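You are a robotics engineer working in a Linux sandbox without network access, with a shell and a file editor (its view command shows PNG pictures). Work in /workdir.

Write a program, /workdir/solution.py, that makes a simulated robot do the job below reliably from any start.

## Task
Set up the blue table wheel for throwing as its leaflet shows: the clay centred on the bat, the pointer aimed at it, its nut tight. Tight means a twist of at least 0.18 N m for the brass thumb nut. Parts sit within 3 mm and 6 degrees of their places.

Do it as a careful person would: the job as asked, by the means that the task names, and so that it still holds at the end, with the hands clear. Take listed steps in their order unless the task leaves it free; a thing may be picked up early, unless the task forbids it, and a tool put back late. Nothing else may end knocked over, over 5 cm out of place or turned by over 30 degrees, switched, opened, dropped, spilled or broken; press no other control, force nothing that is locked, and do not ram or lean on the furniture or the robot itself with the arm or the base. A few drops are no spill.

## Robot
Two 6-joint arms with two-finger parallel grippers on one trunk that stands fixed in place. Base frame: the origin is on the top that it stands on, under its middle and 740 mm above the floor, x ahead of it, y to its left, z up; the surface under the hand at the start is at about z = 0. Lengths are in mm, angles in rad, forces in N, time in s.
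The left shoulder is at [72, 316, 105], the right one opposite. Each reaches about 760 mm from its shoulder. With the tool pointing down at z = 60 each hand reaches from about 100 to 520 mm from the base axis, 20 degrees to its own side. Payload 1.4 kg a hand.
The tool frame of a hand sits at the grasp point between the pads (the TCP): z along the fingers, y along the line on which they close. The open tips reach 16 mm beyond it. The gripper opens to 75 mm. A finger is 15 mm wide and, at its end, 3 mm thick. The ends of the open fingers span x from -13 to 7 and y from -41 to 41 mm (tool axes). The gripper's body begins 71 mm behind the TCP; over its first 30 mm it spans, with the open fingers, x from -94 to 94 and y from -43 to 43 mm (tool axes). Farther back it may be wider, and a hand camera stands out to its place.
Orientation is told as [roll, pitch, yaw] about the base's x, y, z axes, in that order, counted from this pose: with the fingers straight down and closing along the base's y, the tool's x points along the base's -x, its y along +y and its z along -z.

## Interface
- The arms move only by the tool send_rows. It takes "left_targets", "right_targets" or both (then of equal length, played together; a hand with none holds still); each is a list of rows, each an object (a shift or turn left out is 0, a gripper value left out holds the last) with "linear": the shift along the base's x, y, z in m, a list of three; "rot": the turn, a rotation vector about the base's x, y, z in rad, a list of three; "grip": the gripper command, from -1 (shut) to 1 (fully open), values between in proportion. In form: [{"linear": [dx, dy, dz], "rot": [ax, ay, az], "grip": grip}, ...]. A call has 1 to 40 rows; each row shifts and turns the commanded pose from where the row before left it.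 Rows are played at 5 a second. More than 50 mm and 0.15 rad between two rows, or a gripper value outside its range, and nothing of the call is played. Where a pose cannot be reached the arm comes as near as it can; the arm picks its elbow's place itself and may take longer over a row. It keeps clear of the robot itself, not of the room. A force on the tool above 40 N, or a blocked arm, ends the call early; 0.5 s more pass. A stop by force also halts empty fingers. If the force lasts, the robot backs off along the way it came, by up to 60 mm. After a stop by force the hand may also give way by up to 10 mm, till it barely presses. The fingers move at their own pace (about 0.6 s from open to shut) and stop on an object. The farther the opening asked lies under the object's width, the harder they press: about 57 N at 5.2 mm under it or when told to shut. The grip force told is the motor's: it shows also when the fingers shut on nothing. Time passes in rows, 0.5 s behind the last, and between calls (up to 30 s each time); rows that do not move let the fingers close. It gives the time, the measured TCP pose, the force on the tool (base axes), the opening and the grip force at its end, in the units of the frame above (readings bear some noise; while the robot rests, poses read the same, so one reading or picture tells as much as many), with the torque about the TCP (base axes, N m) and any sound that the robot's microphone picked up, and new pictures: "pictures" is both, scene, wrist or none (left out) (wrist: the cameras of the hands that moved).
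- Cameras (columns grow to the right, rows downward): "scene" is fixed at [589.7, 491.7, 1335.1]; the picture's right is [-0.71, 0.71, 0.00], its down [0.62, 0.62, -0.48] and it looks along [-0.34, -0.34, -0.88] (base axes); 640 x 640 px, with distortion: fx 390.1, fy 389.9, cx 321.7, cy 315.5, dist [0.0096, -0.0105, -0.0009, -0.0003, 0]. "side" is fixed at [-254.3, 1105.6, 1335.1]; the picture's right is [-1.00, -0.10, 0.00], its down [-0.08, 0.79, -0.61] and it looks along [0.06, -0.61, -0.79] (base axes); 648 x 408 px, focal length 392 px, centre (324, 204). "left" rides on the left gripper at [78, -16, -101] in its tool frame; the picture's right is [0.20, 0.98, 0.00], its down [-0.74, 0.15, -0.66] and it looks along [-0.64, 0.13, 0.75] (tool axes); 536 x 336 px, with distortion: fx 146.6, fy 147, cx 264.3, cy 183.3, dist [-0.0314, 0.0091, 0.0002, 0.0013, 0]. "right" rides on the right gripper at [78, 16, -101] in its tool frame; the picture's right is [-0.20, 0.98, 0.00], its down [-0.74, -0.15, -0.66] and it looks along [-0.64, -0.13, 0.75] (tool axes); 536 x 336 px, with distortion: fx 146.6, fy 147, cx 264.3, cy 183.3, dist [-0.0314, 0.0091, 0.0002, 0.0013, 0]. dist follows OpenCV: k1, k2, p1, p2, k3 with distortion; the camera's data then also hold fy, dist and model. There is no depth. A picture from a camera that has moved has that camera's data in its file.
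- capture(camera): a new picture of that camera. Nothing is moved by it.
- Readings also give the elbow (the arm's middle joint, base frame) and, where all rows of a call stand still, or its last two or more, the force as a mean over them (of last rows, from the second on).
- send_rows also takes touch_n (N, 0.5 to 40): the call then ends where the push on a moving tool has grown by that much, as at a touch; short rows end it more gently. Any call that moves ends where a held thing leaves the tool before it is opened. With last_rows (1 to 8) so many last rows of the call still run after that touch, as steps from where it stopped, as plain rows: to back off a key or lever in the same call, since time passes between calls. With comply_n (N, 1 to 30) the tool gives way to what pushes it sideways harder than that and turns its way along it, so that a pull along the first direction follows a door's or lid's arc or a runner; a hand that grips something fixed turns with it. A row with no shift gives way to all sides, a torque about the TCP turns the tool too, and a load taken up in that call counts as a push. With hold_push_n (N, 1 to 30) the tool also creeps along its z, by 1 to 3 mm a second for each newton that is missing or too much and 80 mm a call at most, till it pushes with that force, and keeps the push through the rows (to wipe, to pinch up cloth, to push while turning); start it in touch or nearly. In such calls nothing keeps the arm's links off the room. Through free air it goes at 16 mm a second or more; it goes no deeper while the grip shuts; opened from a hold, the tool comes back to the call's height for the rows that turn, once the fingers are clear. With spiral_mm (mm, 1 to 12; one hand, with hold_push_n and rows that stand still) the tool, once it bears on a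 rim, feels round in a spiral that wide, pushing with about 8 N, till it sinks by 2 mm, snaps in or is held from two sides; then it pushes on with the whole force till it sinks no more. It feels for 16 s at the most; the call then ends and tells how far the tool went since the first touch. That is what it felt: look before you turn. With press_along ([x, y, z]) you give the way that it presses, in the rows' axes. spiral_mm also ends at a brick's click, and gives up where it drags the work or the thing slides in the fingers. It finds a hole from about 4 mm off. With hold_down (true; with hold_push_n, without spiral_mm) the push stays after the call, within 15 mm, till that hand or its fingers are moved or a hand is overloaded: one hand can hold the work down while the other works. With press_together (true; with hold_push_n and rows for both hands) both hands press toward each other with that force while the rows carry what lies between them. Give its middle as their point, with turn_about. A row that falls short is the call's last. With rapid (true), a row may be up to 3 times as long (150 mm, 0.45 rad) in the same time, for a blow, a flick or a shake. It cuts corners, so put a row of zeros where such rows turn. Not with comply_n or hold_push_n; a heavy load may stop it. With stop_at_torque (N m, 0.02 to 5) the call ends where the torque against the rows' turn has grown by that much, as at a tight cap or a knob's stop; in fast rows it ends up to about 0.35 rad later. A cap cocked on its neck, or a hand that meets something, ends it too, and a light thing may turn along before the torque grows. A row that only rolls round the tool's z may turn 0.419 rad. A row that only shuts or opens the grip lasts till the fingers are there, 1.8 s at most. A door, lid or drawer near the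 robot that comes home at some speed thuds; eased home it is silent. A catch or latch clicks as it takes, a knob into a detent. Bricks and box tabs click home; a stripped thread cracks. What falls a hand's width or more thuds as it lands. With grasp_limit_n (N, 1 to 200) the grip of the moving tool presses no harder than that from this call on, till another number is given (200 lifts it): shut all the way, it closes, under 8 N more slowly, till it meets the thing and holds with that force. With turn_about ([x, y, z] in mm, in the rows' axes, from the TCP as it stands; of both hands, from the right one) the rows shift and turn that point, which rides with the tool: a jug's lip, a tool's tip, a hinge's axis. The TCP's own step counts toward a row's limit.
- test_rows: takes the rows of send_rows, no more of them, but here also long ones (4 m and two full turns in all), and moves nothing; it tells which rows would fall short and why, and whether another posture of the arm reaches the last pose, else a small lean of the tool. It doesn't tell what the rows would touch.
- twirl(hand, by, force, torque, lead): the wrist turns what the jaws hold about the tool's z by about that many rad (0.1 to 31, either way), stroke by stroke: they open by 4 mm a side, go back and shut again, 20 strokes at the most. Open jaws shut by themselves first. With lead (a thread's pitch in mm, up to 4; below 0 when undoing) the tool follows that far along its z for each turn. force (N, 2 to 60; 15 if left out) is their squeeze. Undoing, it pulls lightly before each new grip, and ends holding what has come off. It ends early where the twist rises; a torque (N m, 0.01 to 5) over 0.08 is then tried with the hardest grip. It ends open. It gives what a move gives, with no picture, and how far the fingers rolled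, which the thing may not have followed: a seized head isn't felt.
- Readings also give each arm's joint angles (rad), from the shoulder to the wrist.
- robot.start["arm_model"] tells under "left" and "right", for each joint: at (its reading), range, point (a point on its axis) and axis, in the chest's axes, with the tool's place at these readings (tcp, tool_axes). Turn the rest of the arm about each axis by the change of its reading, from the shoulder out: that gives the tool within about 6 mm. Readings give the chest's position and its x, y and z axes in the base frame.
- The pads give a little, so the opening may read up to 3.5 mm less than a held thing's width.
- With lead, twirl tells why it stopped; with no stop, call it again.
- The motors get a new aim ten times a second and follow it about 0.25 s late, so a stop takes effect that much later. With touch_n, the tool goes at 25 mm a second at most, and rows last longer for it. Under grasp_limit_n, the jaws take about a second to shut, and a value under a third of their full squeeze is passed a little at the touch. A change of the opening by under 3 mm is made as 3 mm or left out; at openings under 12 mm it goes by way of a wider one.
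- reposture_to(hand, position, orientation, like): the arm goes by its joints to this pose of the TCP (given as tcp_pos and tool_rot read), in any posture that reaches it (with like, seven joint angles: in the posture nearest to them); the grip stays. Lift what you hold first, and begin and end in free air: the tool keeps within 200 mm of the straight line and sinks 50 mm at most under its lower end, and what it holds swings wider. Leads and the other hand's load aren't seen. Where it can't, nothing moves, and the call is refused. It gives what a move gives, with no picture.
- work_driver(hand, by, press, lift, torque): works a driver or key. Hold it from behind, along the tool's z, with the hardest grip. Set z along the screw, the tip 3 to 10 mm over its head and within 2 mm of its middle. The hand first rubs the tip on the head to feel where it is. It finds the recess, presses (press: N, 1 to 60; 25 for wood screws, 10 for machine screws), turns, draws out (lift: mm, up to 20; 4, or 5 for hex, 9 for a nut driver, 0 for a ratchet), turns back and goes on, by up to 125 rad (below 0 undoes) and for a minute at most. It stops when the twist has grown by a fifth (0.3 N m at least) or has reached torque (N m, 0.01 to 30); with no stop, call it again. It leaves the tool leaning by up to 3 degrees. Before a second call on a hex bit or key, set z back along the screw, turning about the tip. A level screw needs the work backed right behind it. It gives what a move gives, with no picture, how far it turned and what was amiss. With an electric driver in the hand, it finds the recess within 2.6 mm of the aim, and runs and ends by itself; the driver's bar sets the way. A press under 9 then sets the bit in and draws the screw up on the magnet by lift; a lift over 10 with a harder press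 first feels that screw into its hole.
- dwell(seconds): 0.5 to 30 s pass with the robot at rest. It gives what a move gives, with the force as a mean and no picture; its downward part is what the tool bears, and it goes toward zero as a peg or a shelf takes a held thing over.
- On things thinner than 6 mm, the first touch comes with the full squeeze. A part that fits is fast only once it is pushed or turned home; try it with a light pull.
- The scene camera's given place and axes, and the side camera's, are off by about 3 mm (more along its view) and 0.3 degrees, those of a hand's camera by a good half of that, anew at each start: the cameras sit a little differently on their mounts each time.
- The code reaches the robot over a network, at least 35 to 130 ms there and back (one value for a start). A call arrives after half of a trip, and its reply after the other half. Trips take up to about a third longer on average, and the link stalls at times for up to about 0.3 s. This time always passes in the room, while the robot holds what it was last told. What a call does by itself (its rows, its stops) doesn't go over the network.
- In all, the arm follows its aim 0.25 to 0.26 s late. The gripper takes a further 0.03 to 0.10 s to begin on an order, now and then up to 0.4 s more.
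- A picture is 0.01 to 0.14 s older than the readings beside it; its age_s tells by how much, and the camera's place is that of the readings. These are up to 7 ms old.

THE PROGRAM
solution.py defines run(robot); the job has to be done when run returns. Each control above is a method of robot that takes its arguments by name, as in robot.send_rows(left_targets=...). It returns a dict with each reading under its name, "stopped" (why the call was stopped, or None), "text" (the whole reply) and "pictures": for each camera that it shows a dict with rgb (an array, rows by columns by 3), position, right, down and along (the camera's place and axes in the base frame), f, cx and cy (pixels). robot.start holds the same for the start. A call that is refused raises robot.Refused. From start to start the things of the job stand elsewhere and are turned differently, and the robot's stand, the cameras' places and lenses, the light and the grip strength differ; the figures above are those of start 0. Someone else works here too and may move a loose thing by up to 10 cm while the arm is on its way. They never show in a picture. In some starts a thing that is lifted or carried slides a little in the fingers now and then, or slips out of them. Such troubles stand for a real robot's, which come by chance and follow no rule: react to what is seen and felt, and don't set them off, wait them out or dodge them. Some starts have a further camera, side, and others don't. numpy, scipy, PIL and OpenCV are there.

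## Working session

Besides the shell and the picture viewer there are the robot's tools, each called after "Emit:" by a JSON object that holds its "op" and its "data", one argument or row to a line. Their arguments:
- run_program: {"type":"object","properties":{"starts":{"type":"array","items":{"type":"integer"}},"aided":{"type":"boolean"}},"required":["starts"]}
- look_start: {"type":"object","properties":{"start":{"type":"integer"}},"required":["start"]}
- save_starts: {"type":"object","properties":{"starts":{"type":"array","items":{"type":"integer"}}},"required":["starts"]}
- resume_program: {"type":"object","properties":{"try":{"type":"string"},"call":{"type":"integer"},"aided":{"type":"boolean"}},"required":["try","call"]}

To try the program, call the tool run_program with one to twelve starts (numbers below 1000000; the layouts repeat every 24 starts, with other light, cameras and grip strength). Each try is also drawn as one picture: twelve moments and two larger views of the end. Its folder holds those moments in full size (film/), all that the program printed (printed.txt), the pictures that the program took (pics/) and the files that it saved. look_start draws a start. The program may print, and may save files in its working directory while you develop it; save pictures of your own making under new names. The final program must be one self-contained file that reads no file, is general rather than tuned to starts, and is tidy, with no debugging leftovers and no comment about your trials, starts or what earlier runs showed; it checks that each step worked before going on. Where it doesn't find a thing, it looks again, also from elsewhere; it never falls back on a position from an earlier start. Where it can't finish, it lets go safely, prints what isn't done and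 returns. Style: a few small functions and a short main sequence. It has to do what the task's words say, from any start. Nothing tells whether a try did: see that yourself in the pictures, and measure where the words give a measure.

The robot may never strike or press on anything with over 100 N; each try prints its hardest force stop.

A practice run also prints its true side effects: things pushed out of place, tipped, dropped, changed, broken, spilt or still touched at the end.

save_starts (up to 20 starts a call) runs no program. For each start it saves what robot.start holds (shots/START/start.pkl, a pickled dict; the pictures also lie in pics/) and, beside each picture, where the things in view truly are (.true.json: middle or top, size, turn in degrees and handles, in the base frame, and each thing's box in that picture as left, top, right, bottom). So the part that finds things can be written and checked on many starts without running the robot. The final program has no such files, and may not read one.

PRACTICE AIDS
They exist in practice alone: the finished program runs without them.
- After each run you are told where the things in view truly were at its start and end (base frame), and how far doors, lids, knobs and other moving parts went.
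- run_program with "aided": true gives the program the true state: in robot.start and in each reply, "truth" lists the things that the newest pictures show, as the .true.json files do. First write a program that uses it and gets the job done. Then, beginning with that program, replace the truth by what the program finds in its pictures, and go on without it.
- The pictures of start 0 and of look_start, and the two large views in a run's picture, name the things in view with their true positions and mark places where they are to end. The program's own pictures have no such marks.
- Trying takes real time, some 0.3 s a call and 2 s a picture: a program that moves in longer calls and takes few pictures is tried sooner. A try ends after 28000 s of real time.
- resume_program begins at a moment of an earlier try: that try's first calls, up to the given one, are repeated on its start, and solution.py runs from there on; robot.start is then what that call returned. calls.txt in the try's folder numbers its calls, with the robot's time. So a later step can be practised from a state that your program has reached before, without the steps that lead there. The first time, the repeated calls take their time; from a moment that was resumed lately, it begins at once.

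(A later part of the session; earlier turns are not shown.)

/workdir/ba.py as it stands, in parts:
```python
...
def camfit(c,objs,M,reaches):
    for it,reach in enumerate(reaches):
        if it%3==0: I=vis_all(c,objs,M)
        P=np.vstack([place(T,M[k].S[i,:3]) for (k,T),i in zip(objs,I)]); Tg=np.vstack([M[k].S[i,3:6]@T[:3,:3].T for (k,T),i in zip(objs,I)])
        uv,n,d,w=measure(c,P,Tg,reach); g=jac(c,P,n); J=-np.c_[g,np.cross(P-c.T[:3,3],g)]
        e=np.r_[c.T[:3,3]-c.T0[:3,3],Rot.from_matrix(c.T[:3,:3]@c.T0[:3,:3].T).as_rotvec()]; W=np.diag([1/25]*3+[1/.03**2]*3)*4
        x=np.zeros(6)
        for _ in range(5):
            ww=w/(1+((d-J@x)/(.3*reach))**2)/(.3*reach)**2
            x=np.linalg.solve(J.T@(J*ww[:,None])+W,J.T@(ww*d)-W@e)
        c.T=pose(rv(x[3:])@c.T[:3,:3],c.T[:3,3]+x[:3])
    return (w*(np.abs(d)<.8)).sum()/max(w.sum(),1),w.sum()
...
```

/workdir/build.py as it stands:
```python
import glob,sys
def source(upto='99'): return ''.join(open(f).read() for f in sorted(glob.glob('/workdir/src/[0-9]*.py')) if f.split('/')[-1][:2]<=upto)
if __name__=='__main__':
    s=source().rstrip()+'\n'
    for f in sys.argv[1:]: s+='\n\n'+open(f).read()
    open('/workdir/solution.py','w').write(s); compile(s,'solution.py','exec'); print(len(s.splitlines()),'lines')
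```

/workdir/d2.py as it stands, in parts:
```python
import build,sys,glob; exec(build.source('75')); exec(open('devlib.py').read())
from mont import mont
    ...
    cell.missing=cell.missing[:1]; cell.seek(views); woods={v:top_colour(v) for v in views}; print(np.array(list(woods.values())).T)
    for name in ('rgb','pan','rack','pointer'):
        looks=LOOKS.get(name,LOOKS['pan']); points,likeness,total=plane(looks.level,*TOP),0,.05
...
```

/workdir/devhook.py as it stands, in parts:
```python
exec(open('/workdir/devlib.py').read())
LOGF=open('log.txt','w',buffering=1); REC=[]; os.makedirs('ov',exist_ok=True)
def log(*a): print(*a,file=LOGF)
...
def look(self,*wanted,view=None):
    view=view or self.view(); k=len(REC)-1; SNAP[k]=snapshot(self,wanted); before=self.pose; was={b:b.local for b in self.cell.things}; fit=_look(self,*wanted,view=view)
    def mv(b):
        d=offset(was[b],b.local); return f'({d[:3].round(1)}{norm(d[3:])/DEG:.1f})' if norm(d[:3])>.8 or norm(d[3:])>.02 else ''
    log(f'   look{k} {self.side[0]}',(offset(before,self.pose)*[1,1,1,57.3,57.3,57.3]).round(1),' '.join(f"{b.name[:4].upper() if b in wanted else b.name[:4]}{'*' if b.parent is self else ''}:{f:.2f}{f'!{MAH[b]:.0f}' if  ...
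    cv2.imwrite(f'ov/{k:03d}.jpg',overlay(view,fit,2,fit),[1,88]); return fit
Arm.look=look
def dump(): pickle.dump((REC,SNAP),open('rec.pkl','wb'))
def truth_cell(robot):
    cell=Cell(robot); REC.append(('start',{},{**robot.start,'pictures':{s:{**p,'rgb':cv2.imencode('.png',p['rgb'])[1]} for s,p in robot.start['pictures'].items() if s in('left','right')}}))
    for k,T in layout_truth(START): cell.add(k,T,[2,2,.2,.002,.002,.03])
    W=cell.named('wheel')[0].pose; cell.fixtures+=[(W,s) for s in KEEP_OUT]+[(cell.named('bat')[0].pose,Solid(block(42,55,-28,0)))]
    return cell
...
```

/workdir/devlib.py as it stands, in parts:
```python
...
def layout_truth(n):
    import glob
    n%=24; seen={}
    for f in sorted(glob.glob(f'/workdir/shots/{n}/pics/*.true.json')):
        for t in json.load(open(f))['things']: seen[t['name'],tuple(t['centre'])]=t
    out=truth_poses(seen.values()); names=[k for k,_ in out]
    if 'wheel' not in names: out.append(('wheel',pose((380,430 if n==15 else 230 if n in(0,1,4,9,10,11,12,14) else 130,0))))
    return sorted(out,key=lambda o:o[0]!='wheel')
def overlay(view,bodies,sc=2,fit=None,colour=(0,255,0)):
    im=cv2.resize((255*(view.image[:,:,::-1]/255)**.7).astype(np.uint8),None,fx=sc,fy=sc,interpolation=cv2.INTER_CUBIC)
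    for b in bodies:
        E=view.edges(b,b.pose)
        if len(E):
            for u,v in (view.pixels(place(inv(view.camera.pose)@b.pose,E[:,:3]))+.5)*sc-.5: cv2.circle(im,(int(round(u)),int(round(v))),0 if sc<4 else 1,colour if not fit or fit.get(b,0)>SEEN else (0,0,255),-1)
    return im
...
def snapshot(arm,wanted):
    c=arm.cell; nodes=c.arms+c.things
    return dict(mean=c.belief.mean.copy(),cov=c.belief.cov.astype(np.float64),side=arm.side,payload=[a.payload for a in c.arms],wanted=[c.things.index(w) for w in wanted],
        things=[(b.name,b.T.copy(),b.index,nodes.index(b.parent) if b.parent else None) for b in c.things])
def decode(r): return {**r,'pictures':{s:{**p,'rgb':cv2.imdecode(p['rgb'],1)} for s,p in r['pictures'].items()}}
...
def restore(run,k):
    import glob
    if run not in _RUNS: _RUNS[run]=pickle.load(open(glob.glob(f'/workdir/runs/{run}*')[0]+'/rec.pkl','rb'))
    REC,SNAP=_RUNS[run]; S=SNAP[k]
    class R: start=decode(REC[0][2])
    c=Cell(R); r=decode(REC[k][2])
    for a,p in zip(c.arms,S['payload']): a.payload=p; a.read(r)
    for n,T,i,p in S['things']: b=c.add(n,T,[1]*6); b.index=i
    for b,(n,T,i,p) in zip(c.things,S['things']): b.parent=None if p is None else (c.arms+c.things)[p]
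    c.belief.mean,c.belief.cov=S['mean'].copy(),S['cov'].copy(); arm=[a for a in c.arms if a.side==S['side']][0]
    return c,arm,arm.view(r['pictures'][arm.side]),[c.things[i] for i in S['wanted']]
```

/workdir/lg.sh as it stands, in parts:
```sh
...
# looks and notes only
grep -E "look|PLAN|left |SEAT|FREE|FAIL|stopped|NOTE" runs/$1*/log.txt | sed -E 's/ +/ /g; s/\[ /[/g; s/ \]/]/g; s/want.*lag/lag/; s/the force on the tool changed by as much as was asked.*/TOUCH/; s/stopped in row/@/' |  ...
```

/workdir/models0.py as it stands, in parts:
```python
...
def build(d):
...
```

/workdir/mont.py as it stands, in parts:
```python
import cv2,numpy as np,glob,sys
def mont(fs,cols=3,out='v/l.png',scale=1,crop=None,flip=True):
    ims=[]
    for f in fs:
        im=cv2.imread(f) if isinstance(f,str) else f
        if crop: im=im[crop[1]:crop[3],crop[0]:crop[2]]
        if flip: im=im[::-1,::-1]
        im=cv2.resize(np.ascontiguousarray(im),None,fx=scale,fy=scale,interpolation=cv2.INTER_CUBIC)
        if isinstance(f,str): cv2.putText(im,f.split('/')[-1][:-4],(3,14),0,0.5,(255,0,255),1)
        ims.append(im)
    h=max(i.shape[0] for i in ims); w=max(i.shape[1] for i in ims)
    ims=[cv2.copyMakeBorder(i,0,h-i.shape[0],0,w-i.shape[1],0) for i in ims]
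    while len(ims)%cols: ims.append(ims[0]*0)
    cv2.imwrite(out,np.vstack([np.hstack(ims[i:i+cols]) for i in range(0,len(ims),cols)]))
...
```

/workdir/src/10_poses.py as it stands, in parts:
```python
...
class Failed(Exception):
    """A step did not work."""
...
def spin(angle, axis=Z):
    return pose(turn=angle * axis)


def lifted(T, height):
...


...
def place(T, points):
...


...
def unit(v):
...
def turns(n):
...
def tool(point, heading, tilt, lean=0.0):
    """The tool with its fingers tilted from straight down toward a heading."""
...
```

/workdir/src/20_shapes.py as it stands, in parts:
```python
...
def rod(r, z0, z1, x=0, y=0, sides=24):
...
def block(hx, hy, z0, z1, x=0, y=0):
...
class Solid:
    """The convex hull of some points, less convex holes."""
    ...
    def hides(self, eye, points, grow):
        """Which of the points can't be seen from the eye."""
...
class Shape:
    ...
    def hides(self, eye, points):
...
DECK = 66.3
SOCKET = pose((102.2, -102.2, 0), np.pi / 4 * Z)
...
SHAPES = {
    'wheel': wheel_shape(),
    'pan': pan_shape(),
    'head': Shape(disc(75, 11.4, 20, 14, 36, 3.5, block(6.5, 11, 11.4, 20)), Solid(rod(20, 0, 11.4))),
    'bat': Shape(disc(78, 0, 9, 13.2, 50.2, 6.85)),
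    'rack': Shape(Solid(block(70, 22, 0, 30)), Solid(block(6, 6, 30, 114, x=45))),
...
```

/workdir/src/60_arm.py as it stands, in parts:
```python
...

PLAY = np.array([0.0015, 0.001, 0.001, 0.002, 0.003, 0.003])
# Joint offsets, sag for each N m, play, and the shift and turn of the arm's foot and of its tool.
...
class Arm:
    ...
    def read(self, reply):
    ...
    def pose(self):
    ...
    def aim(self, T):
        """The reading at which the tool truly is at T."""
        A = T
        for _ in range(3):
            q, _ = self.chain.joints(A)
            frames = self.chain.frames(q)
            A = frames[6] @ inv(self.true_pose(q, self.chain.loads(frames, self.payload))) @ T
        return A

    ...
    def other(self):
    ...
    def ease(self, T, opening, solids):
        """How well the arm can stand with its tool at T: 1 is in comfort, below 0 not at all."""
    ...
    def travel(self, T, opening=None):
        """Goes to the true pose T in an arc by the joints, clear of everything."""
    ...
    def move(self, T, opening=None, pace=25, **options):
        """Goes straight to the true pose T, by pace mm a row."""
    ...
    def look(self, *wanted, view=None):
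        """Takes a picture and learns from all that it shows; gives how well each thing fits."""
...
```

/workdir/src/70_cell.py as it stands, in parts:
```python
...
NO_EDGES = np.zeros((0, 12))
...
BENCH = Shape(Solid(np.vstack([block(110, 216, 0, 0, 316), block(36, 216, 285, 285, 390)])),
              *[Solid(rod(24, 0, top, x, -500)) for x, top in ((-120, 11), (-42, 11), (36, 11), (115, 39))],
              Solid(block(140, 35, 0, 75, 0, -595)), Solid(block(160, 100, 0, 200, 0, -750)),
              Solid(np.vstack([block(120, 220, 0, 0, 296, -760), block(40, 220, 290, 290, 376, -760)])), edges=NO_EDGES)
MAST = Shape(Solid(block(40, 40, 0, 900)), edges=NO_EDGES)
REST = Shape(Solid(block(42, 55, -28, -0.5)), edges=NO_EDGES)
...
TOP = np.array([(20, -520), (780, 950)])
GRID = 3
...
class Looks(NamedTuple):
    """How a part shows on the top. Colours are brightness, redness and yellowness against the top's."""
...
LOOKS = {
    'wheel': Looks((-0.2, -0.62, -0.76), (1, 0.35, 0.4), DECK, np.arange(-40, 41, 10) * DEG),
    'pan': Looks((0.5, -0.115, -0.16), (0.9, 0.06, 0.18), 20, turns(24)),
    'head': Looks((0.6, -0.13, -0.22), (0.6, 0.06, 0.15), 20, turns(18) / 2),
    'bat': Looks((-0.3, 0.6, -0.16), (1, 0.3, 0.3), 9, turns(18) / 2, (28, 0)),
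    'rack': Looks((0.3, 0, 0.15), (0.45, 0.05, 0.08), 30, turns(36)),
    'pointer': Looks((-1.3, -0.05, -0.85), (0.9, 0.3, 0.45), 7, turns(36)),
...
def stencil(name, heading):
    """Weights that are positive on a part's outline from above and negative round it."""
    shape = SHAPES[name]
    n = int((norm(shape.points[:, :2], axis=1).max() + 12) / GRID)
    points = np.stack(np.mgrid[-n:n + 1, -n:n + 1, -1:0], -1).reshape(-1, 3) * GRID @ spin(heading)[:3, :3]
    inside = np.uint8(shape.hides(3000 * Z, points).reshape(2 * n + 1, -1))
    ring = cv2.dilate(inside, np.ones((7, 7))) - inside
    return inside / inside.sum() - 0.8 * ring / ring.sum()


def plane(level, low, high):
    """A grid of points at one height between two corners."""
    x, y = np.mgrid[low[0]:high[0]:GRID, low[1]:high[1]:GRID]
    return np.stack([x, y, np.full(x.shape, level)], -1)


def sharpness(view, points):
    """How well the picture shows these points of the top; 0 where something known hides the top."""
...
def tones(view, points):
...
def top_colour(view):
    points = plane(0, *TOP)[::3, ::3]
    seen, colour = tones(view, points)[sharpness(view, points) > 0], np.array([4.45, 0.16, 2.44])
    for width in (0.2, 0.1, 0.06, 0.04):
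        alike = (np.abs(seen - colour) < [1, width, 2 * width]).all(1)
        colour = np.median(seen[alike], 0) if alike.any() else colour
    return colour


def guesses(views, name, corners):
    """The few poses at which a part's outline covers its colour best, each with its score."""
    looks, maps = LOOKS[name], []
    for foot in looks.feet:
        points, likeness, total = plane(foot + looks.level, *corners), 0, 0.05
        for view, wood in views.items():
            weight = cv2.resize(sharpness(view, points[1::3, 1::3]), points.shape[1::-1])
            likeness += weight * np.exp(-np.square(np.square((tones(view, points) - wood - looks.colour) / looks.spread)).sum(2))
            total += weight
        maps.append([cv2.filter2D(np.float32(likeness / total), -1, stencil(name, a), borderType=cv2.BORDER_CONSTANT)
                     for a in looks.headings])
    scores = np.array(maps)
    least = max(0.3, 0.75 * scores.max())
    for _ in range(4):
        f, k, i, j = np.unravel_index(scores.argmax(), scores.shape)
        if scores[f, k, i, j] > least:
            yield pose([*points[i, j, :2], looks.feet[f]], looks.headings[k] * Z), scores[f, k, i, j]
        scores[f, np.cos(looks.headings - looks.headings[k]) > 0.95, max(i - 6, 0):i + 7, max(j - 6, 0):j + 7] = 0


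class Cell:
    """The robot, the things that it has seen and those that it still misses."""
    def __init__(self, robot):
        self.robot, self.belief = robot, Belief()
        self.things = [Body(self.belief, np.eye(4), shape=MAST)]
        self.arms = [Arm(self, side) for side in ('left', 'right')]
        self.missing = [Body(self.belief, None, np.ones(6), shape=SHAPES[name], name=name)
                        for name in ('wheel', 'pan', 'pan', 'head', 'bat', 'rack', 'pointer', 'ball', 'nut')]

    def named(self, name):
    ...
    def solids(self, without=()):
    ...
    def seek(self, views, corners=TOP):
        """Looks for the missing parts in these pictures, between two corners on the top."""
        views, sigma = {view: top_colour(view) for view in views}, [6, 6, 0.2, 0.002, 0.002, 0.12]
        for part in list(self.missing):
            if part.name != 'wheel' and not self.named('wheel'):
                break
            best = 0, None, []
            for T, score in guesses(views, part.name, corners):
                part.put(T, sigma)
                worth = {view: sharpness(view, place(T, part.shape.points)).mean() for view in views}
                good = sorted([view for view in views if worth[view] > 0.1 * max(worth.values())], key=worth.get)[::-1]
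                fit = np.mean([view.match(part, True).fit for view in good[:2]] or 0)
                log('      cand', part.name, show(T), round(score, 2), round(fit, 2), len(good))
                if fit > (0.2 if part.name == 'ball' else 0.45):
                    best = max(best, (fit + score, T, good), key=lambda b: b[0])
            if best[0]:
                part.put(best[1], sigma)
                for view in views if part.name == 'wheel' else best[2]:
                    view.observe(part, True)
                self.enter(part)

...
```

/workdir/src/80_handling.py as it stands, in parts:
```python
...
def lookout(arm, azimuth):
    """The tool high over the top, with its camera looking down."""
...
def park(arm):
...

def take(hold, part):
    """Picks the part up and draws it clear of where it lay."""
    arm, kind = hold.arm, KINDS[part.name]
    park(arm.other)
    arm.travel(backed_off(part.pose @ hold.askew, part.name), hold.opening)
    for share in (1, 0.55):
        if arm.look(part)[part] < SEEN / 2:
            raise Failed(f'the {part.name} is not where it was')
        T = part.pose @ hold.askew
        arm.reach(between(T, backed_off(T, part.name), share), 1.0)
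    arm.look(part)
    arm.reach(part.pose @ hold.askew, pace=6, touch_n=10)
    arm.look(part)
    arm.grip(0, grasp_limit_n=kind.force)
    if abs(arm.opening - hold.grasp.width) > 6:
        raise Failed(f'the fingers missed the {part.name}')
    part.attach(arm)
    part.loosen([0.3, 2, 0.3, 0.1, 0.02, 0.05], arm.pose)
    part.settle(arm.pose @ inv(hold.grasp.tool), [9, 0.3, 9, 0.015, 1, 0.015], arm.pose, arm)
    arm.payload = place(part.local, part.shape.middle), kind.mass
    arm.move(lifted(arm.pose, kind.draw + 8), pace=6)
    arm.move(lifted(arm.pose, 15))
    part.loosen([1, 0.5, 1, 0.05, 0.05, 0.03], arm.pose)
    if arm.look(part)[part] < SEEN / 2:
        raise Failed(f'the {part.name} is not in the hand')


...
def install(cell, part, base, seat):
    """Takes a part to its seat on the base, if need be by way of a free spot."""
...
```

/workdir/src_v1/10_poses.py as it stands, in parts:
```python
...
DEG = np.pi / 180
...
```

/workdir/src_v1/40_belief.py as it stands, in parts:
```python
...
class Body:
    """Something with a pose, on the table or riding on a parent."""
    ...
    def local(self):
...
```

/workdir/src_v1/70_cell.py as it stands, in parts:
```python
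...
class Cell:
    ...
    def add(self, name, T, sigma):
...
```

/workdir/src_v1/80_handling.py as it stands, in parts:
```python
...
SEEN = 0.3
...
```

View /workdir/v/l.png

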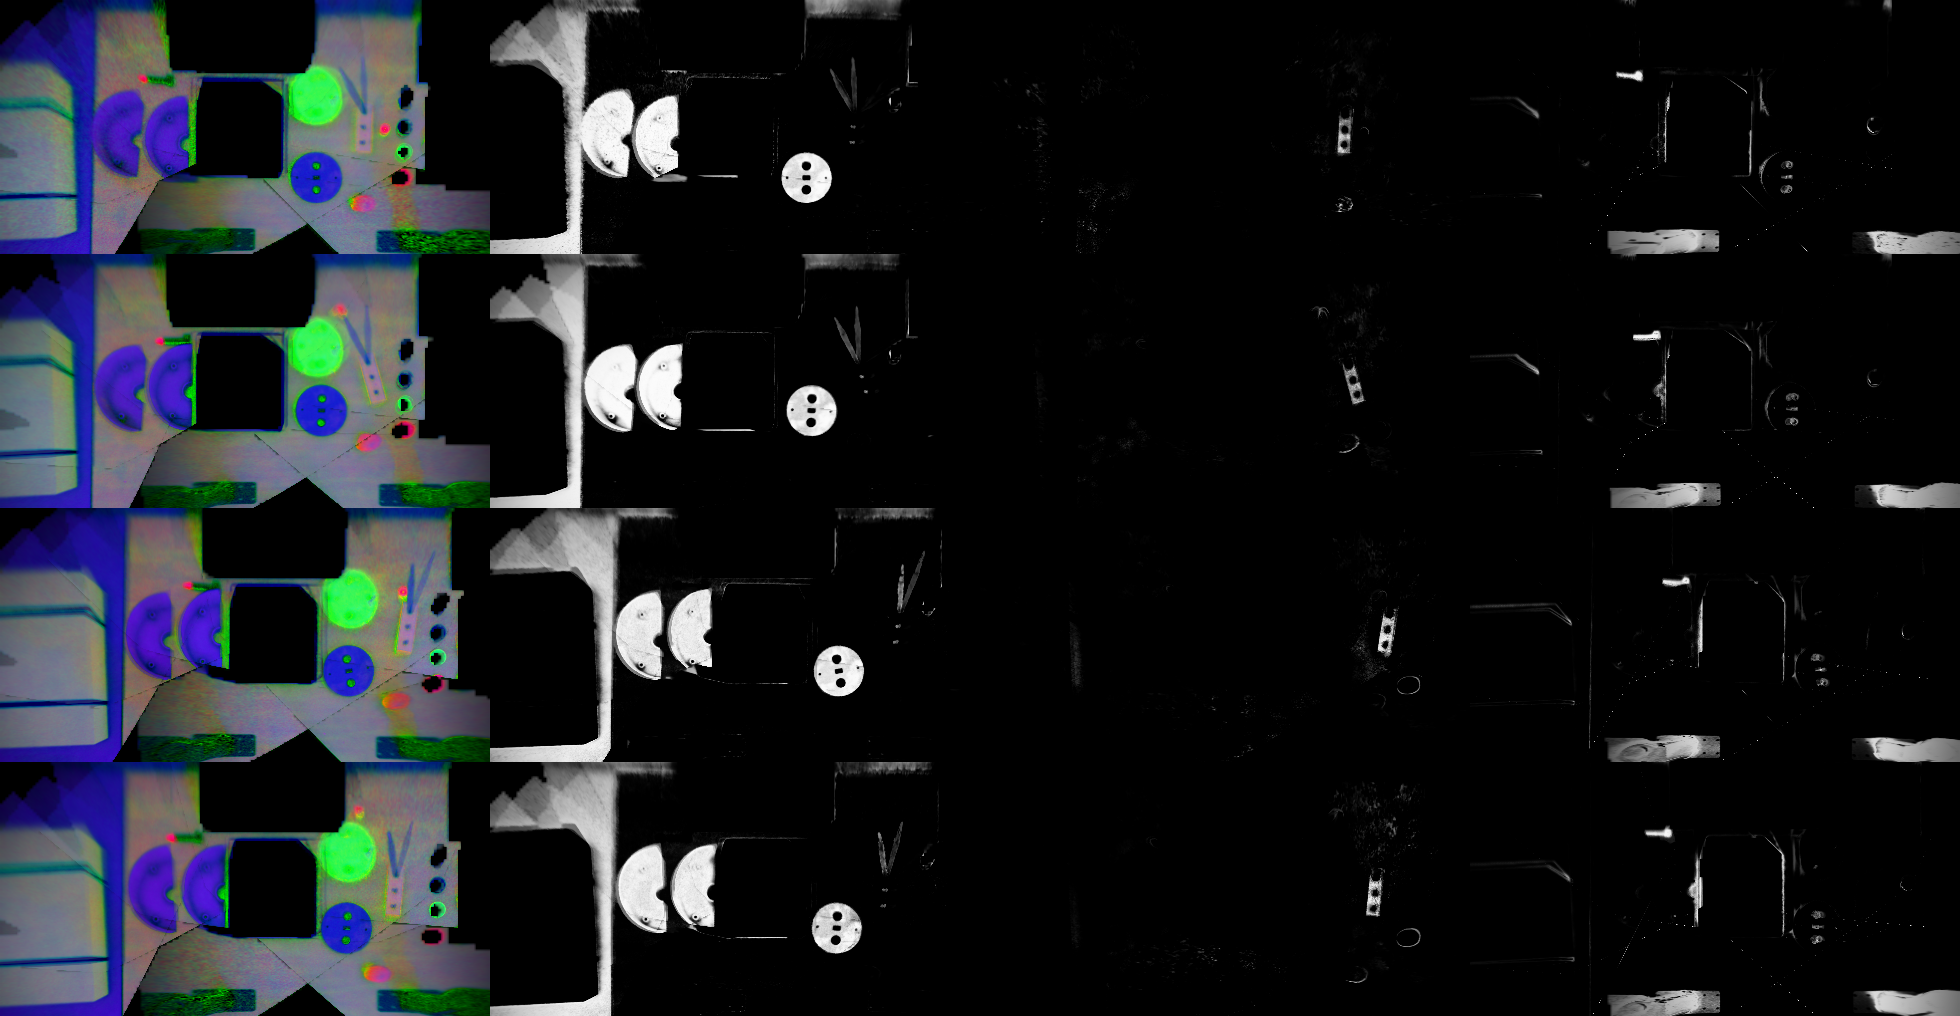

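```bash
cd /workdir && cat > d3.py <<'E'
import build,sys,glob; exec(build.source('75')); exec(open('devlib.py').read())
from mont import mont
mont([np.uint8((np.sign(stencil(n,0.))+1)*127)[...,None].repeat(3,2) for n in LOOKS],8,'v/l.png',scale=2,flip=False)
print(SHAPES['pan'].solids[0].holes[0].planes[np.abs(SHAPES['pan'].solids[0].holes[0].planes[:,2])>.9], SHAPES['pan'].solids[0].holes[1].planes[np.abs(SHAPES['pan'].solids[0].holes[1].planes[:,2])>.9])
E
python d3.py
```

```text
[[ 0.  -0.  -1.   3.6]] [[-0.  0.  1. -5.]]
```

View /workdir/v/l.png

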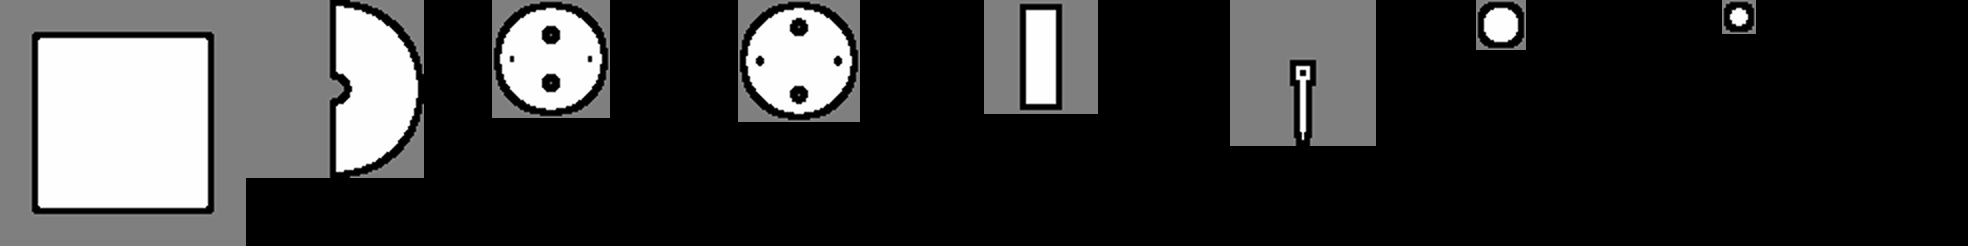

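```bash
cd /workdir && python - <<'E'
s=open('/workdir/src/70_cell.py').read()
a=s.index("    shape = SHAPES[name]\n"); b=s.index('def plane')
s=s[:a]+'''    shape, gap = SHAPES[name], round(LOOKS[name].level / 2.5 / GRID)
    n = int(norm(shape.points[:, :2], axis=1).max() / GRID) + gap + 4
    points = np.stack(np.mgrid[-n:n + 1, -n:n + 1, -1:0], -1).reshape(-1, 3) * GRID @ spin(heading)[:3, :3]
    inside = shape.hides(3000 * Z, points).reshape(2 * n + 1, -1)
    away = cv2.distanceTransform(np.uint8(~inside), cv2.DIST_L2, 5)
    ring = (away > gap) & (away <= gap + 3)
    return inside / inside.sum() - 0.8 * ring / ring.sum()


'''+s[b:]
s=s.replace("MAST = Shape(Solid(block(40, 40, 0, 900)), edges=NO_EDGES)","""TRUNK = Shape(Solid(block(40, 40, 0, 900)), *[Solid(points) for y in (300, -300) for points in
                                               (block(40, 105, 0, 12, 60, y), rod(45, 0, 160, 60, y))], edges=NO_EDGES)""").replace('shape=MAST','shape=TRUNK')
s=s.replace("('wheel', 'pan', 'pan', 'head', 'bat'","('wheel', 'head', 'pan', 'pan', 'bat'").replace("least = max(0.3,","least = max(0.25,")
open('/workdir/src/70_cell.py','w').write(s)
E
(python d1.py -v 24 25 26 27 28 29 > v/a.txt 2>&1 & python d1.py -v 30 31 32 33 34 39 > v/b.txt 2>&1; wait); grep -hv cand v/a.txt v/b.txt; for p in pan rack pointer ball nut; do echo $p; cat v/a.txt v/b.txt | grep "cand $p" | awk '{printf "%s/%s ", $(NF-2), $(NF-1)}' | cut -c1-700; echo; done
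```

```text
24 MISSING ['pan'] wheel [1.7  0.53 0.01] OFF  pan:3/19 pointer:5/1 ball:7/0 18s
25 MISSING [] wheel [-3.08 -3.79  0.01] OFF  pin:5/0 pin:5/0 post:4/1 ball:5/0 nut:3/0 19s
26 MISSING [] wheel [-1.88  7.04  0.02] OFF  pan:2/4 pin:4/0 post:4/0 ball:4/0 nut:3/0 18s
27 MISSING [] wheel [-3.08 -6.53 -0.04] OFF  head:8/0 pan:7/1 pan:8/1 bat:6/0 rack:7/1 pin:8/0 pin:7/0 post:5/1 pointer:10/0 ball:14/0 nut:5/0 21s
28 MISSING [] wheel [6.55 3.43 0.02] OFF  ball:6/0 20s
29 MISSING [] wheel [-6.41 -1.95 -0.01] OFF  ball:5/0 13s
30 MISSING [] wheel [-2.71 -1.22  0.  ] OFF  19s
31 MISSING ['pan', 'pan'] wheel [1.86 4.32 0.02] OFF  ball:5/0 18s
32 MISSING ['pan', 'pan', 'rack'] wheel [-2.17 -1.95  0.  ] OFF  17s
33 MISSING [] wheel [ 2.11 -1.94  0.01] OFF  head:3/0 pan:4/0 rack:5/0 pin:5/0 pin:5/0 post:5/0 ball:9/0 nut:3/0 15s
34 MISSING [] wheel [4.81 0.35 0.01] OFF  17s
39 MISSING ['pan'] wheel [-10.91  -1.81   0.01] OFF  16s
pan
0.44/0.24 0.43/0.23 0.42/0.22 0.4/0.51 0.45/0.25 0.45/0.26 0.42/0.24 0.41/0.25 0.47/0.84 0.47/0.8 0.42/0.65 0.41/0.79 0.47/0.8 0.43/0.63 0.43/0.22 0.41/0.19 0.66/0.83 0.64/0.79 0.62/0.82 0.59/0.73 0.65/0.74 0.59/0.3 0.59/0.62 0.58/0.79 0.7/0.75 0.7/0.54 0.59/0.31 0.57/0.82 0.75/0.82 0.61/0.58 0.58/0.66 0.57/0.29 0.81/0.89 0.71/0.69 0.66/0.89 0.61/0.79 0.61/0.86 0.59/0.85 0.58/0.31 0.57/0.73 0.57/0.73 0.55/0.64 0.52/0.72 0.47/0.63 0.41/0.72 0.41/0.16 0.41/0.2 0.39/0.16 0.75/0.85 0.62/0.77 0.6/0.85 0.59/0.63 0.59/0.85 0.56/0.85 0.55/0.73 0.53/0.27 0.45/0.27 0.44/0.34 0.42/0.29 0.4/0.34 0.45/0.27 0.44/0.34 0.42/0.29 0.4/0.34 0.43/0.14 0.41/0.24 0.39/0.18 0.38/0.17 0.43/0.14 0.41/0.24 0.39/0.18 

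rack
0.31/0.76 0.31/0.57 0.3/0.71 0.3/0.5 0.31/0.8 0.31/0.62 0.3/0.8 0.3/0.64 0.47/0.78 0.47/0.57 0.45/0.78 0.45/0.58 0.44/0.76 0.44/0.61 0.42/0.77 0.42/0.6 0.35/0.58 0.35/0.73 0.35/0.5 0.35/0.69 0.38/0.68 0.38/0.78 0.37/0.69 0.37/0.78 0.51/0.61 0.51/0.79 0.47/0.6 0.47/0.8 0.54/0.59 0.54/0.78 0.5/0.6 0.5/0.78 0.51/0.29 0.51/0.26 0.51/0.23 0.51/0.27 0.33/0.56 0.33/0.76 0.32/0.49 0.32/0.76 0.33/0.55 0.33/0.75 0.32/0.51 0.32/0.69 0.41/0.54 0.41/0.74 0.4/0.56 0.4/0.74 

pointer
0.47/0.67 0.37/0.45 0.53/0.79 0.48/0.5 0.46/0.5 0.46/0.8 0.68/0.87 0.52/0.6 0.58/0.74 0.57/0.83 0.54/0.71 0.51/0.74 0.6/0.9 0.51/0.66 0.46/0.9 0.46/0.72 0.53/0.64 0.48/0.54 0.44/0.39 0.43/0.66 0.67/0.85 0.59/0.81 0.56/0.77 0.56/0.59 0.56/0.91 0.47/0.7 0.44/0.87 0.43/0.56 0.37/0.72 0.33/0.58 0.32/0.73 0.29/0.46 0.65/0.89 0.54/0.69 0.5/0.9 0.63/0.86 0.56/0.57 0.52/0.87 0.5/0.65 0.42/0.73 0.32/0.55 0.32/0.39 0.32/0.32 

ball
0.69/0.44 0.8/0.7 0.61/0.71 0.69/0.59 0.74/0.6 0.78/0.56 0.74/0.54 0.64/0.64 0.72/0.53 0.73/0.63 0.73/0.75 0.83/0.6 

nut
0.86/0.79 0.62/0.69 0.51/0.42 0.64/0.77 0.67/0.81 0.6/0.73 0.44/0.45 0.43/0.79 0.47/0.72 0.76/0.83 0.69/0.79 0.54/0.48 0.62/0.64 0.63/0.79 0.85/0.81 
```

```bash
cd /workdir && cat > d4.py <<'E'
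exec(open('d2.py').read().split("    for name in")[0]+'''
    name='pan'; looks=LOOKS[name]; points,likeness,total=plane(looks.level,*TOP),0,.05
    for view,wood in woods.items():
        w=cv2.resize(sharpness(view,points[1::3,1::3]),points.shape[1::-1]); t=tones(view,points)-wood
        likeness=likeness+w*np.exp(-(((t-looks.colour)/looks.spread)**4).sum(2)); total=total+w
    L=np.float32(likeness/total); S=cv2.filter2D(L,-1,stencil(name,0.),borderType=cv2.BORDER_CONSTANT); im=np.uint8(L*255)[...,None].repeat(3,2)
    for k,T in layout_truth(int(run)):
        if k=='pan':
            i,j=((T[:2,3]-TOP[0])/3).round().astype(int); print(run,T[:2,3],S[i-4:i+5,j-4:j+5].max()); st=stencil(name,0.); n=len(st)//2; im[i-n:i+n+1,j-n:j+n+1,1][st<0]=128
    ims+=[im[:,250:],np.uint8(S.clip(0)*255)[...,None].repeat(3,2)[:,250:]]
mont(ims,4,'v/l.png',scale=2)
''')
E
python d4.py 31 32 | grep -v '^ \?\['
```

```text
31 [384.71 285.65] 0.7599191
31 [343.15 439.54] 0.67417353
32 [393.07 285.51] 0.78666466
32 [380.  437.5] 0.63886267
```

View /workdir/v/l.png

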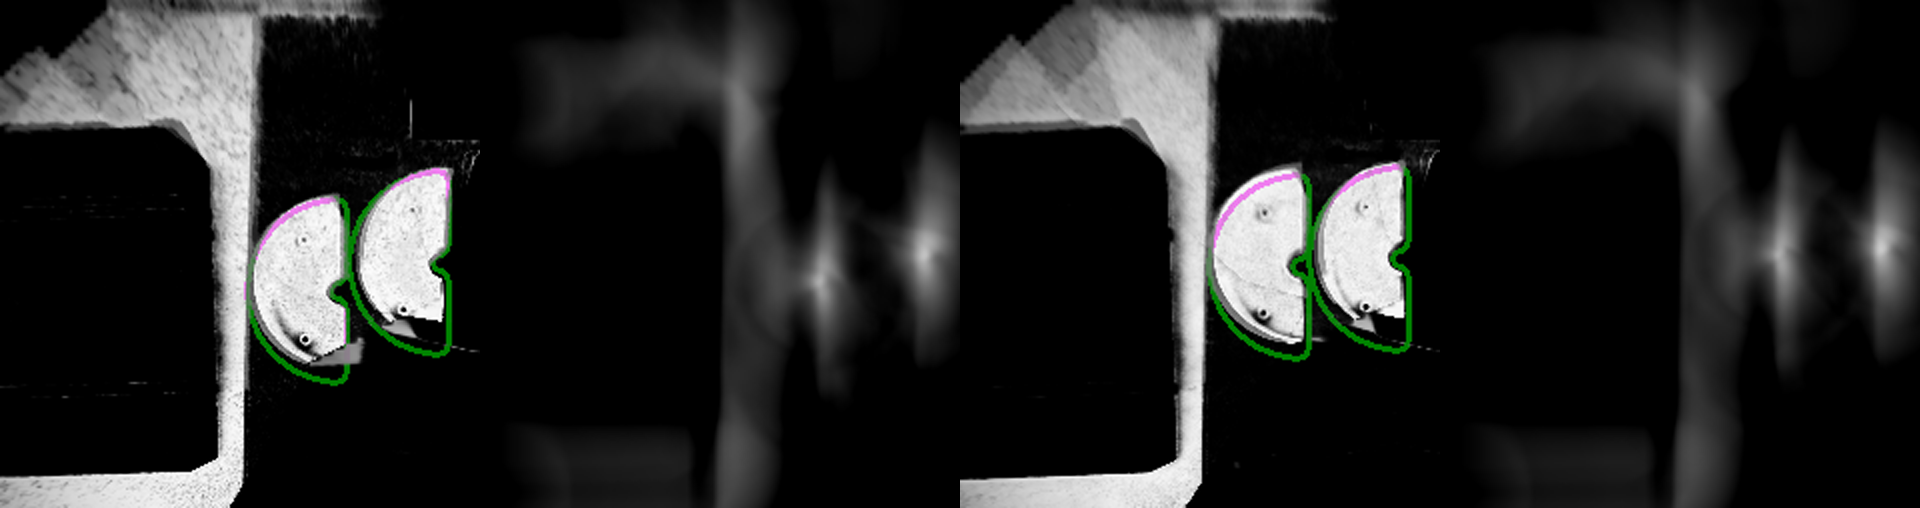

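```bash
cd /workdir && python d1.py -v 31 | head -24
```

```text
      cand wheel [371. 131.   0.   0.   0.   0.] 0.71 0.84 5
      cand wheel [371. 107.   0.   0.   0.   0.] 0.7 0.86 5
      cand wheel [392. 119.   0.   0.   0. -10.] 0.69 0.86 5
      cand wheel [350. 128.   0.   0.   0.   0.] 0.69 0.87 5
      cand head [ 239. -106.    0.    0.    0.  170.] 0.93 0.91 4
      cand head [ 239. -106.    0.    0.    0.    0.] 0.91 0.91 4
      cand head [ 239. -106.    0.    0.    0.  150.] 0.87 0.91 4
      cand head [ 239. -106.    0.    0.    0.   20.] 0.85 0.66 4
      cand pan [119. 695.   0.   0.   0. 120.] 0.45 0.27 1
      cand pan [ 95. 704.   0.   0.   0. 105.] 0.44 0.34 1
      cand pan [128. 674.   0.   0.   0. 135.] 0.42 0.29 1
      cand pan [ 98. 683.   0.   0.   0. 105.] 0.4 0.34 1
      cand pan [119. 695.   0.   0.   0. 120.] 0.45 0.27 1
      cand pan [ 95. 704.   0.   0.   0. 105.] 0.44 0.34 1
      cand pan [128. 674.   0.   0.   0. 135.] 0.42 0.29 1
      cand pan [ 98. 683.   0.   0.   0. 105.] 0.4 0.34 1
      cand bat [ 482. -118.   28.    0.    0.  170.] 0.8 0.7 4
      cand bat [ 482. -115.   28.    0.    0.    0.] 0.79 0.7 4
      cand bat [ 482. -118.   28.    0.    0.   80.] 0.75 0.57 4
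      cand bat [ 482. -118.   28.    0.    0.   60.] 0.72 0.52 4
      cand rack [ 389. -277.    0.    0.    0.  150.] 0.54 0.59 2
      cand rack [ 389. -277.    0.    0.    0.  -30.] 0.54 0.78 2
      cand rack [ 368. -265.    0.    0.    0.  150.] 0.5 0.6 2
      cand rack [ 368. -265.    0.    0.    0.  -30.] 0.5 0.78 2
```

View /workdir/v/d31.png

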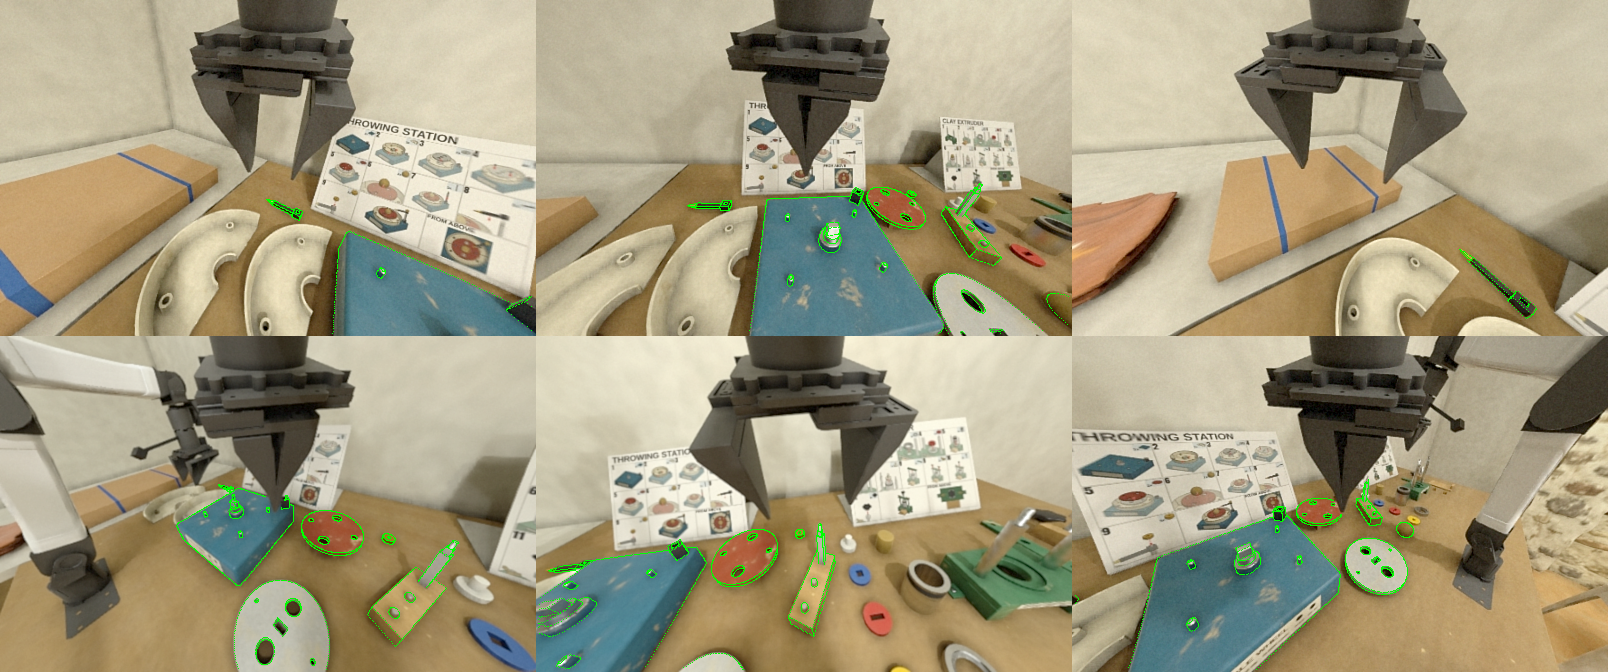

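```bash
cd /workdir && python - <<'E'
s=open('/workdir/src/70_cell.py').read()
s=s.replace("""    points = plane(0, *TOP)[::3, ::3]
    seen, colour = tones(view, points)[sharpness(view, points) > 0], np.array([4.45, 0.16, 2.44])
    for width in (0.2, 0.1, 0.06, 0.04):""","""    points = plane(0, *TOP)[::4, ::4]
    seen, colour = tones(view, points)[sharpness(view, points) > 0], np.array([4.45, 0.18, 2.46])
    for width in (0.07, 0.06, 0.04, 0.04):""")
s=s.replace("for view, wood in views.items():","for view in views:").replace("""            likeness += weight * np.exp(-np.square(np.square((tones(view, points) - wood - looks.colour) / looks.spread)).sum(2))
""","""            off = (tones(view, points) - top_colour(view) - looks.colour) / looks.spread
            likeness += weight * np.exp(-np.square(np.square(off)).sum(2))
""")
s=s.replace("views, sigma = {view: top_colour(view) for view in views}, [6,","sigma = [6,")
open('/workdir/src/70_cell.py','w').write(s)
E
(python d1.py -v 24 25 26 27 28 29 > v/a.txt 2>&1 & python d1.py -v 30 31 32 33 34 39 > v/b.txt 2>&1; wait); grep -hv cand v/a.txt v/b.txt; for p in pan rack pointer ball nut; do echo $p; cat v/a.txt v/b.txt | grep "cand $p" | awk '{printf "%s/%s ", $(NF-2), $(NF-1)}' | cut -c1-400; echo; done
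```

```text
24 MISSING [] wheel [2.76 3.23 0.01] OFF  pan:3/0 pan:6/0 pin:3/0 pointer:5/1 ball:8/0 nut:3/0 22s
25 MISSING [] wheel [-2.84 -4.14  0.01] OFF  pin:5/0 pin:5/0 post:4/1 ball:5/0 nut:3/0 22s
26 MISSING [] wheel [-1.88  7.04  0.02] OFF  pan:2/4 pin:4/0 post:4/0 ball:4/0 nut:3/0 17s
27 MISSING [] wheel [-3.08 -6.53 -0.04] OFF  head:8/0 pan:7/1 pan:8/1 bat:6/0 rack:7/1 pin:8/0 pin:7/0 post:5/1 pointer:10/0 ball:14/0 nut:5/0 22s
28 MISSING [] wheel [6.43 3.81 0.02] OFF  ball:6/0 19s
29 MISSING [] wheel [-8.65  1.96  0.01] OFF  ball:5/0 20s
30 MISSING [] wheel [-2.71 -1.22  0.  ] OFF  22s
31 MISSING [] wheel [-6.19  7.24  0.03] OFF  rack:3/0 pin:3/0 pin:4/0 post:3/0 ball:5/0 nut:3/0 20s
32 MISSING [] wheel [-7.25  1.53  0.02] OFF  rack:3/0 ball:5/0 nut:3/0 19s
33 MISSING [] wheel [ 2.11 -1.94  0.01] OFF  head:3/0 pan:4/0 rack:5/0 pin:5/0 pin:5/0 post:5/0 ball:9/0 nut:3/0 20s
34 MISSING [] wheel [4.81 0.35 0.01] OFF  18s
39 MISSING [] wheel [-9.45  1.81  0.02] OFF  pan:3/1 20s
pan
0.78/0.68 0.66/0.63 0.65/0.44 0.62/0.68 0.57/0.47 0.57/0.71 0.57/0.24 0.54/0.63 0.86/0.84 0.7/0.83 0.66/0.62 0.66/0.8 0.67/0.8 0.66/0.64 0.61/0.79 0.59/0.55 0.66/0.83 0.63/0.79 0.62/0.82 0.59/0.73 0.65/0.74 0.59/0.3 0.59/0.62 0.58/0.79 0.69/0.75 0.69/0.54 0.58/0.31 0.56/0.82 0.75/0.82 0.6/0.58 0.57/0.66 0.57/0.29 0.8/0.89 0.71/0.69 0.66/0.89 0.61/0.79 0.6/0.86 0.59/0.85 0.58/0.31 0.56/0.73 0.81/0.

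rack
0.28/0.77 0.28/0.58 0.28/0.71 0.28/0.52 0.26/0.8 0.26/0.64 0.26/0.8 0.26/0.63 0.46/0.78 0.46/0.57 0.44/0.78 0.44/0.58 0.41/0.76 0.41/0.61 0.39/0.77 0.39/0.6 0.34/0.58 0.34/0.73 0.33/0.5 0.33/0.69 0.38/0.68 0.38/0.77 0.37/0.65 0.37/0.78 0.49/0.61 0.49/0.79 0.45/0.6 0.45/0.8 0.53/0.59 0.53/0.78 0.5/0.59 0.5/0.78 0.43/0.66 0.43/0.85 0.41/0.67 0.41/0.85 0.3/0.56 0.3/0.76 0.28/0.49 0.28/0.76 0.31/0.55 

pointer
0.62/0.65 0.49/0.45 0.47/0.6 0.64/0.79 0.55/0.54 0.5/0.8 0.49/0.53 0.68/0.87 0.53/0.6 0.59/0.74 0.57/0.83 0.55/0.75 0.52/0.74 0.61/0.9 0.52/0.67 0.47/0.9 0.63/0.65 0.54/0.52 0.53/0.59 0.53/0.49 0.67/0.85 0.59/0.81 0.56/0.77 0.56/0.76 0.63/0.91 0.53/0.71 0.5/0.92 0.48/0.82 0.55/0.75 0.52/0.43 0.48/0.78 0.48/0.53 0.65/0.89 0.54/0.69 0.5/0.9 0.63/0.86 0.56/0.57 0.52/0.87 0.51/0.65 0.53/0.73 

ball
0.68/0.45 0.8/0.69 0.61/0.71 0.69/0.59 0.74/0.6 0.78/0.55 0.74/0.54 0.63/0.64 0.71/0.51 0.73/0.63 0.73/0.75 0.83/0.59 

nut
0.85/0.79 0.64/0.69 0.64/0.77 0.67/0.81 0.6/0.71 0.4/0.79 0.4/0.44 0.47/0.72 0.75/0.83 0.67/0.79 0.62/0.64 0.62/0.79 0.86/0.81 
```

```bash
cd /workdir && python - <<'E'
s=open('/workdir/src/70_cell.py').read()
s=s.replace("(0.45, 0.05, 0.08), 30","(0.45, 0.06, 0.1), 30").replace("Looks((0.3, 0, 0.15)","Looks((0.3, 0, 0.16)").replace("least = max(0.25,","least = max(0.15,")
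s=s.rstrip()+'''

    def lose(self, part):
        self.things.remove(part)
        self.missing.append(part)


'''
open('/workdir/src/70_cell.py','w').write(s)
s=open('/workdir/src/60_arm.py').read()
s=s.replace("PLAY = np.array([0.0015, 0.001, 0.001, 0.002, 0.003, 0.003])","PLAY = np.array([0.0025, 0.002, 0.002, 0.003, 0.004, 0.004])")
open('/workdir/src/60_arm.py','w').write(s)
s=open('/workdir/src/80_handling.py').read()
s=s.replace('''def take(hold''','''def survey(cell):
    """Looks over the whole top, and once more from other places if a part is still missing."""
    left, right = cell.arms
    for rounds in (((left, 30), (left, -5), (left, -50), (right, 45), (right, 10)),
                   ((right, -10), (right, 28), (right, -25), (left, -28), (left, 12), (left, 50))):
        views = []
        for arm, azimuth in rounds:
            if arm.other.q[0] > 0.3:
                park(arm.other)
            arm.travel(lookout(arm, azimuth), 75)
            views.append(arm.view())
            arm.look(view=views[-1])
        cell.seek(views)
        if not cell.missing:
            return
    raise Failed('not found: ' + ', '.join(part.name for part in cell.missing))


def viewpoints(cell, point):
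    """Arms and poses from which to look at a point, the easiest first."""
    solids, rated = cell.solids(), []
    for arm, heading, tilt in itertools.product(cell.arms, turns(12), (10, 25, 40)):
        T = tool(point, heading, tilt * DEG) @ pose(-190 * Z)
        rated.append((arm.ease(T, 75, solids) - tilt / 100, arm, T))
    return [(arm, T) for ease, arm, T in sorted(rated, key=lambda r: -r[0]) if ease > -0.2]


def find_again(cell, part):
    """Looks for a part round the place where it was last, then everywhere."""
    point = place(part.pose, part.shape.middle) * [1, 1, 0]
    cell.lose(part)
    views = []
    for arm, T in viewpoints(cell, point)[:6:2]:
        park(arm.other)
        arm.travel(T, 75)
        views.append(arm.view())
        arm.look(view=views[-1])
        cell.seek(views, point[:2] + [[-230], [230]])
        if not cell.missing:
            return
    survey(cell)


class Lost(Failed):
    """A part is not where it was taken to be."""


def take(hold''')
s=s.replace('''        if arm.look(part)[part] < SEEN / 2:
            raise Failed(f'the {part.name} is not where it was')''','''        if arm.look(part)[part] < SEEN * (0.3 if part.name == 'ball' else 1.3):
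            raise Lost(f'the {part.name} is not where it was')''')
s=s.replace('''        take(hold, part)
''','''        try:
            take(hold, part)
        except Lost as e:
            log('NOTE', e)
            find_again(cell, part)
            continue
''').replace('for _ in range(3):\n        planner','for _ in range(5):\n        planner')
open('/workdir/src/80_handling.py','w').write(s)
s=open('/workdir/devhook.py').read()
a=s.index('def truth_cell'); b=s.index('def run')
s=s[:a]+'''_init=Cell.__init__
def init(self,robot):
    _init(self,robot); REC.append(('start',{},{**robot.start,'pictures':{s:{**p,'rgb':cv2.imencode('.png',p['rgb'])[1]} for s,p in robot.start['pictures'].items() if s in('left','right')}}))
Cell.__init__=init
def wake(cell):
    for a in cell.arms:
        d=(a.pose[:3,3]-a.chain.links[0])*[1,1,0]; a.move(pose(-unit(d)*50*(norm(d)>300)+28*Z)@a.pose)
'''+s[b:]
s=s.replace("overlay(view,fit,2,fit)","overlay(view,[b for b in fit if fit[b]>0],2,fit)")
open('/workdir/devhook.py','w').write(s)
s=open('/workdir/devlib.py').read()
s=s.replace("things=[(b.name,b.T.copy(),b.index,","things=[(b.name,[k for k,v in ALLSH().items() if v is b.shape][0],b.T.copy(),b.index,")
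s=s.replace("    for n,T,i,p in S['things']: b=c.add(n,T,[1]*6); b.index=i\n    for b,(n,T,i,p)","    c.things.clear()\n    for n,sh,T,i,p in S['things']: b=Body(c.belief,T,(),None,ALLSH()[sh],n); b.index=i; c.things.append(b)\n    for b,(n,sh,T,i,p)")
s+="def ALLSH(): return {**SHAPES,'BENCH':BENCH,'TRUNK':TRUNK,'REST':REST}\n"
open('/workdir/devlib.py','w').write(s)
E
cat > x2.py <<'E'
def go(robot):
    cell=Cell(robot); wake(cell); survey(cell); one=lambda n: cell.named(n)[0]; wheel=one('wheel')
    pans=sorted(cell.named('pan'),key=lambda b:b.pose[1,3]); head,bat,post=one('head'),one('bat'),one('post')
    install(cell,pans[0],wheel,lifted(spin(np.pi/2),DECK))
    install(cell,pans[1],wheel,lifted(spin(-np.pi/2),DECK))
    install(cell,head,wheel,pose(94.3*Z))
    for pin,s in zip(cell.named('pin'),(1,-1)): install(cell,pin,head,pose((0,58.1*s,20)))
    install(cell,bat,head,pose(20*Z))
    install(cell,one('ball'),bat,pose(9*Z))
    install(cell,post,wheel,lifted(SOCKET,70))
    install(cell,one('pointer'),post,inv(post.local)@lifted(SOCKET,post.local[2,3]+110.3)@spin(np.pi/2))
    for a in cell.arms: park(a)
E
python build.py devhook.py x2.py; sed -i 's/"look|PLAN/"cand|look|PLAN/' lg.sh
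```

```text
1254 lines
```

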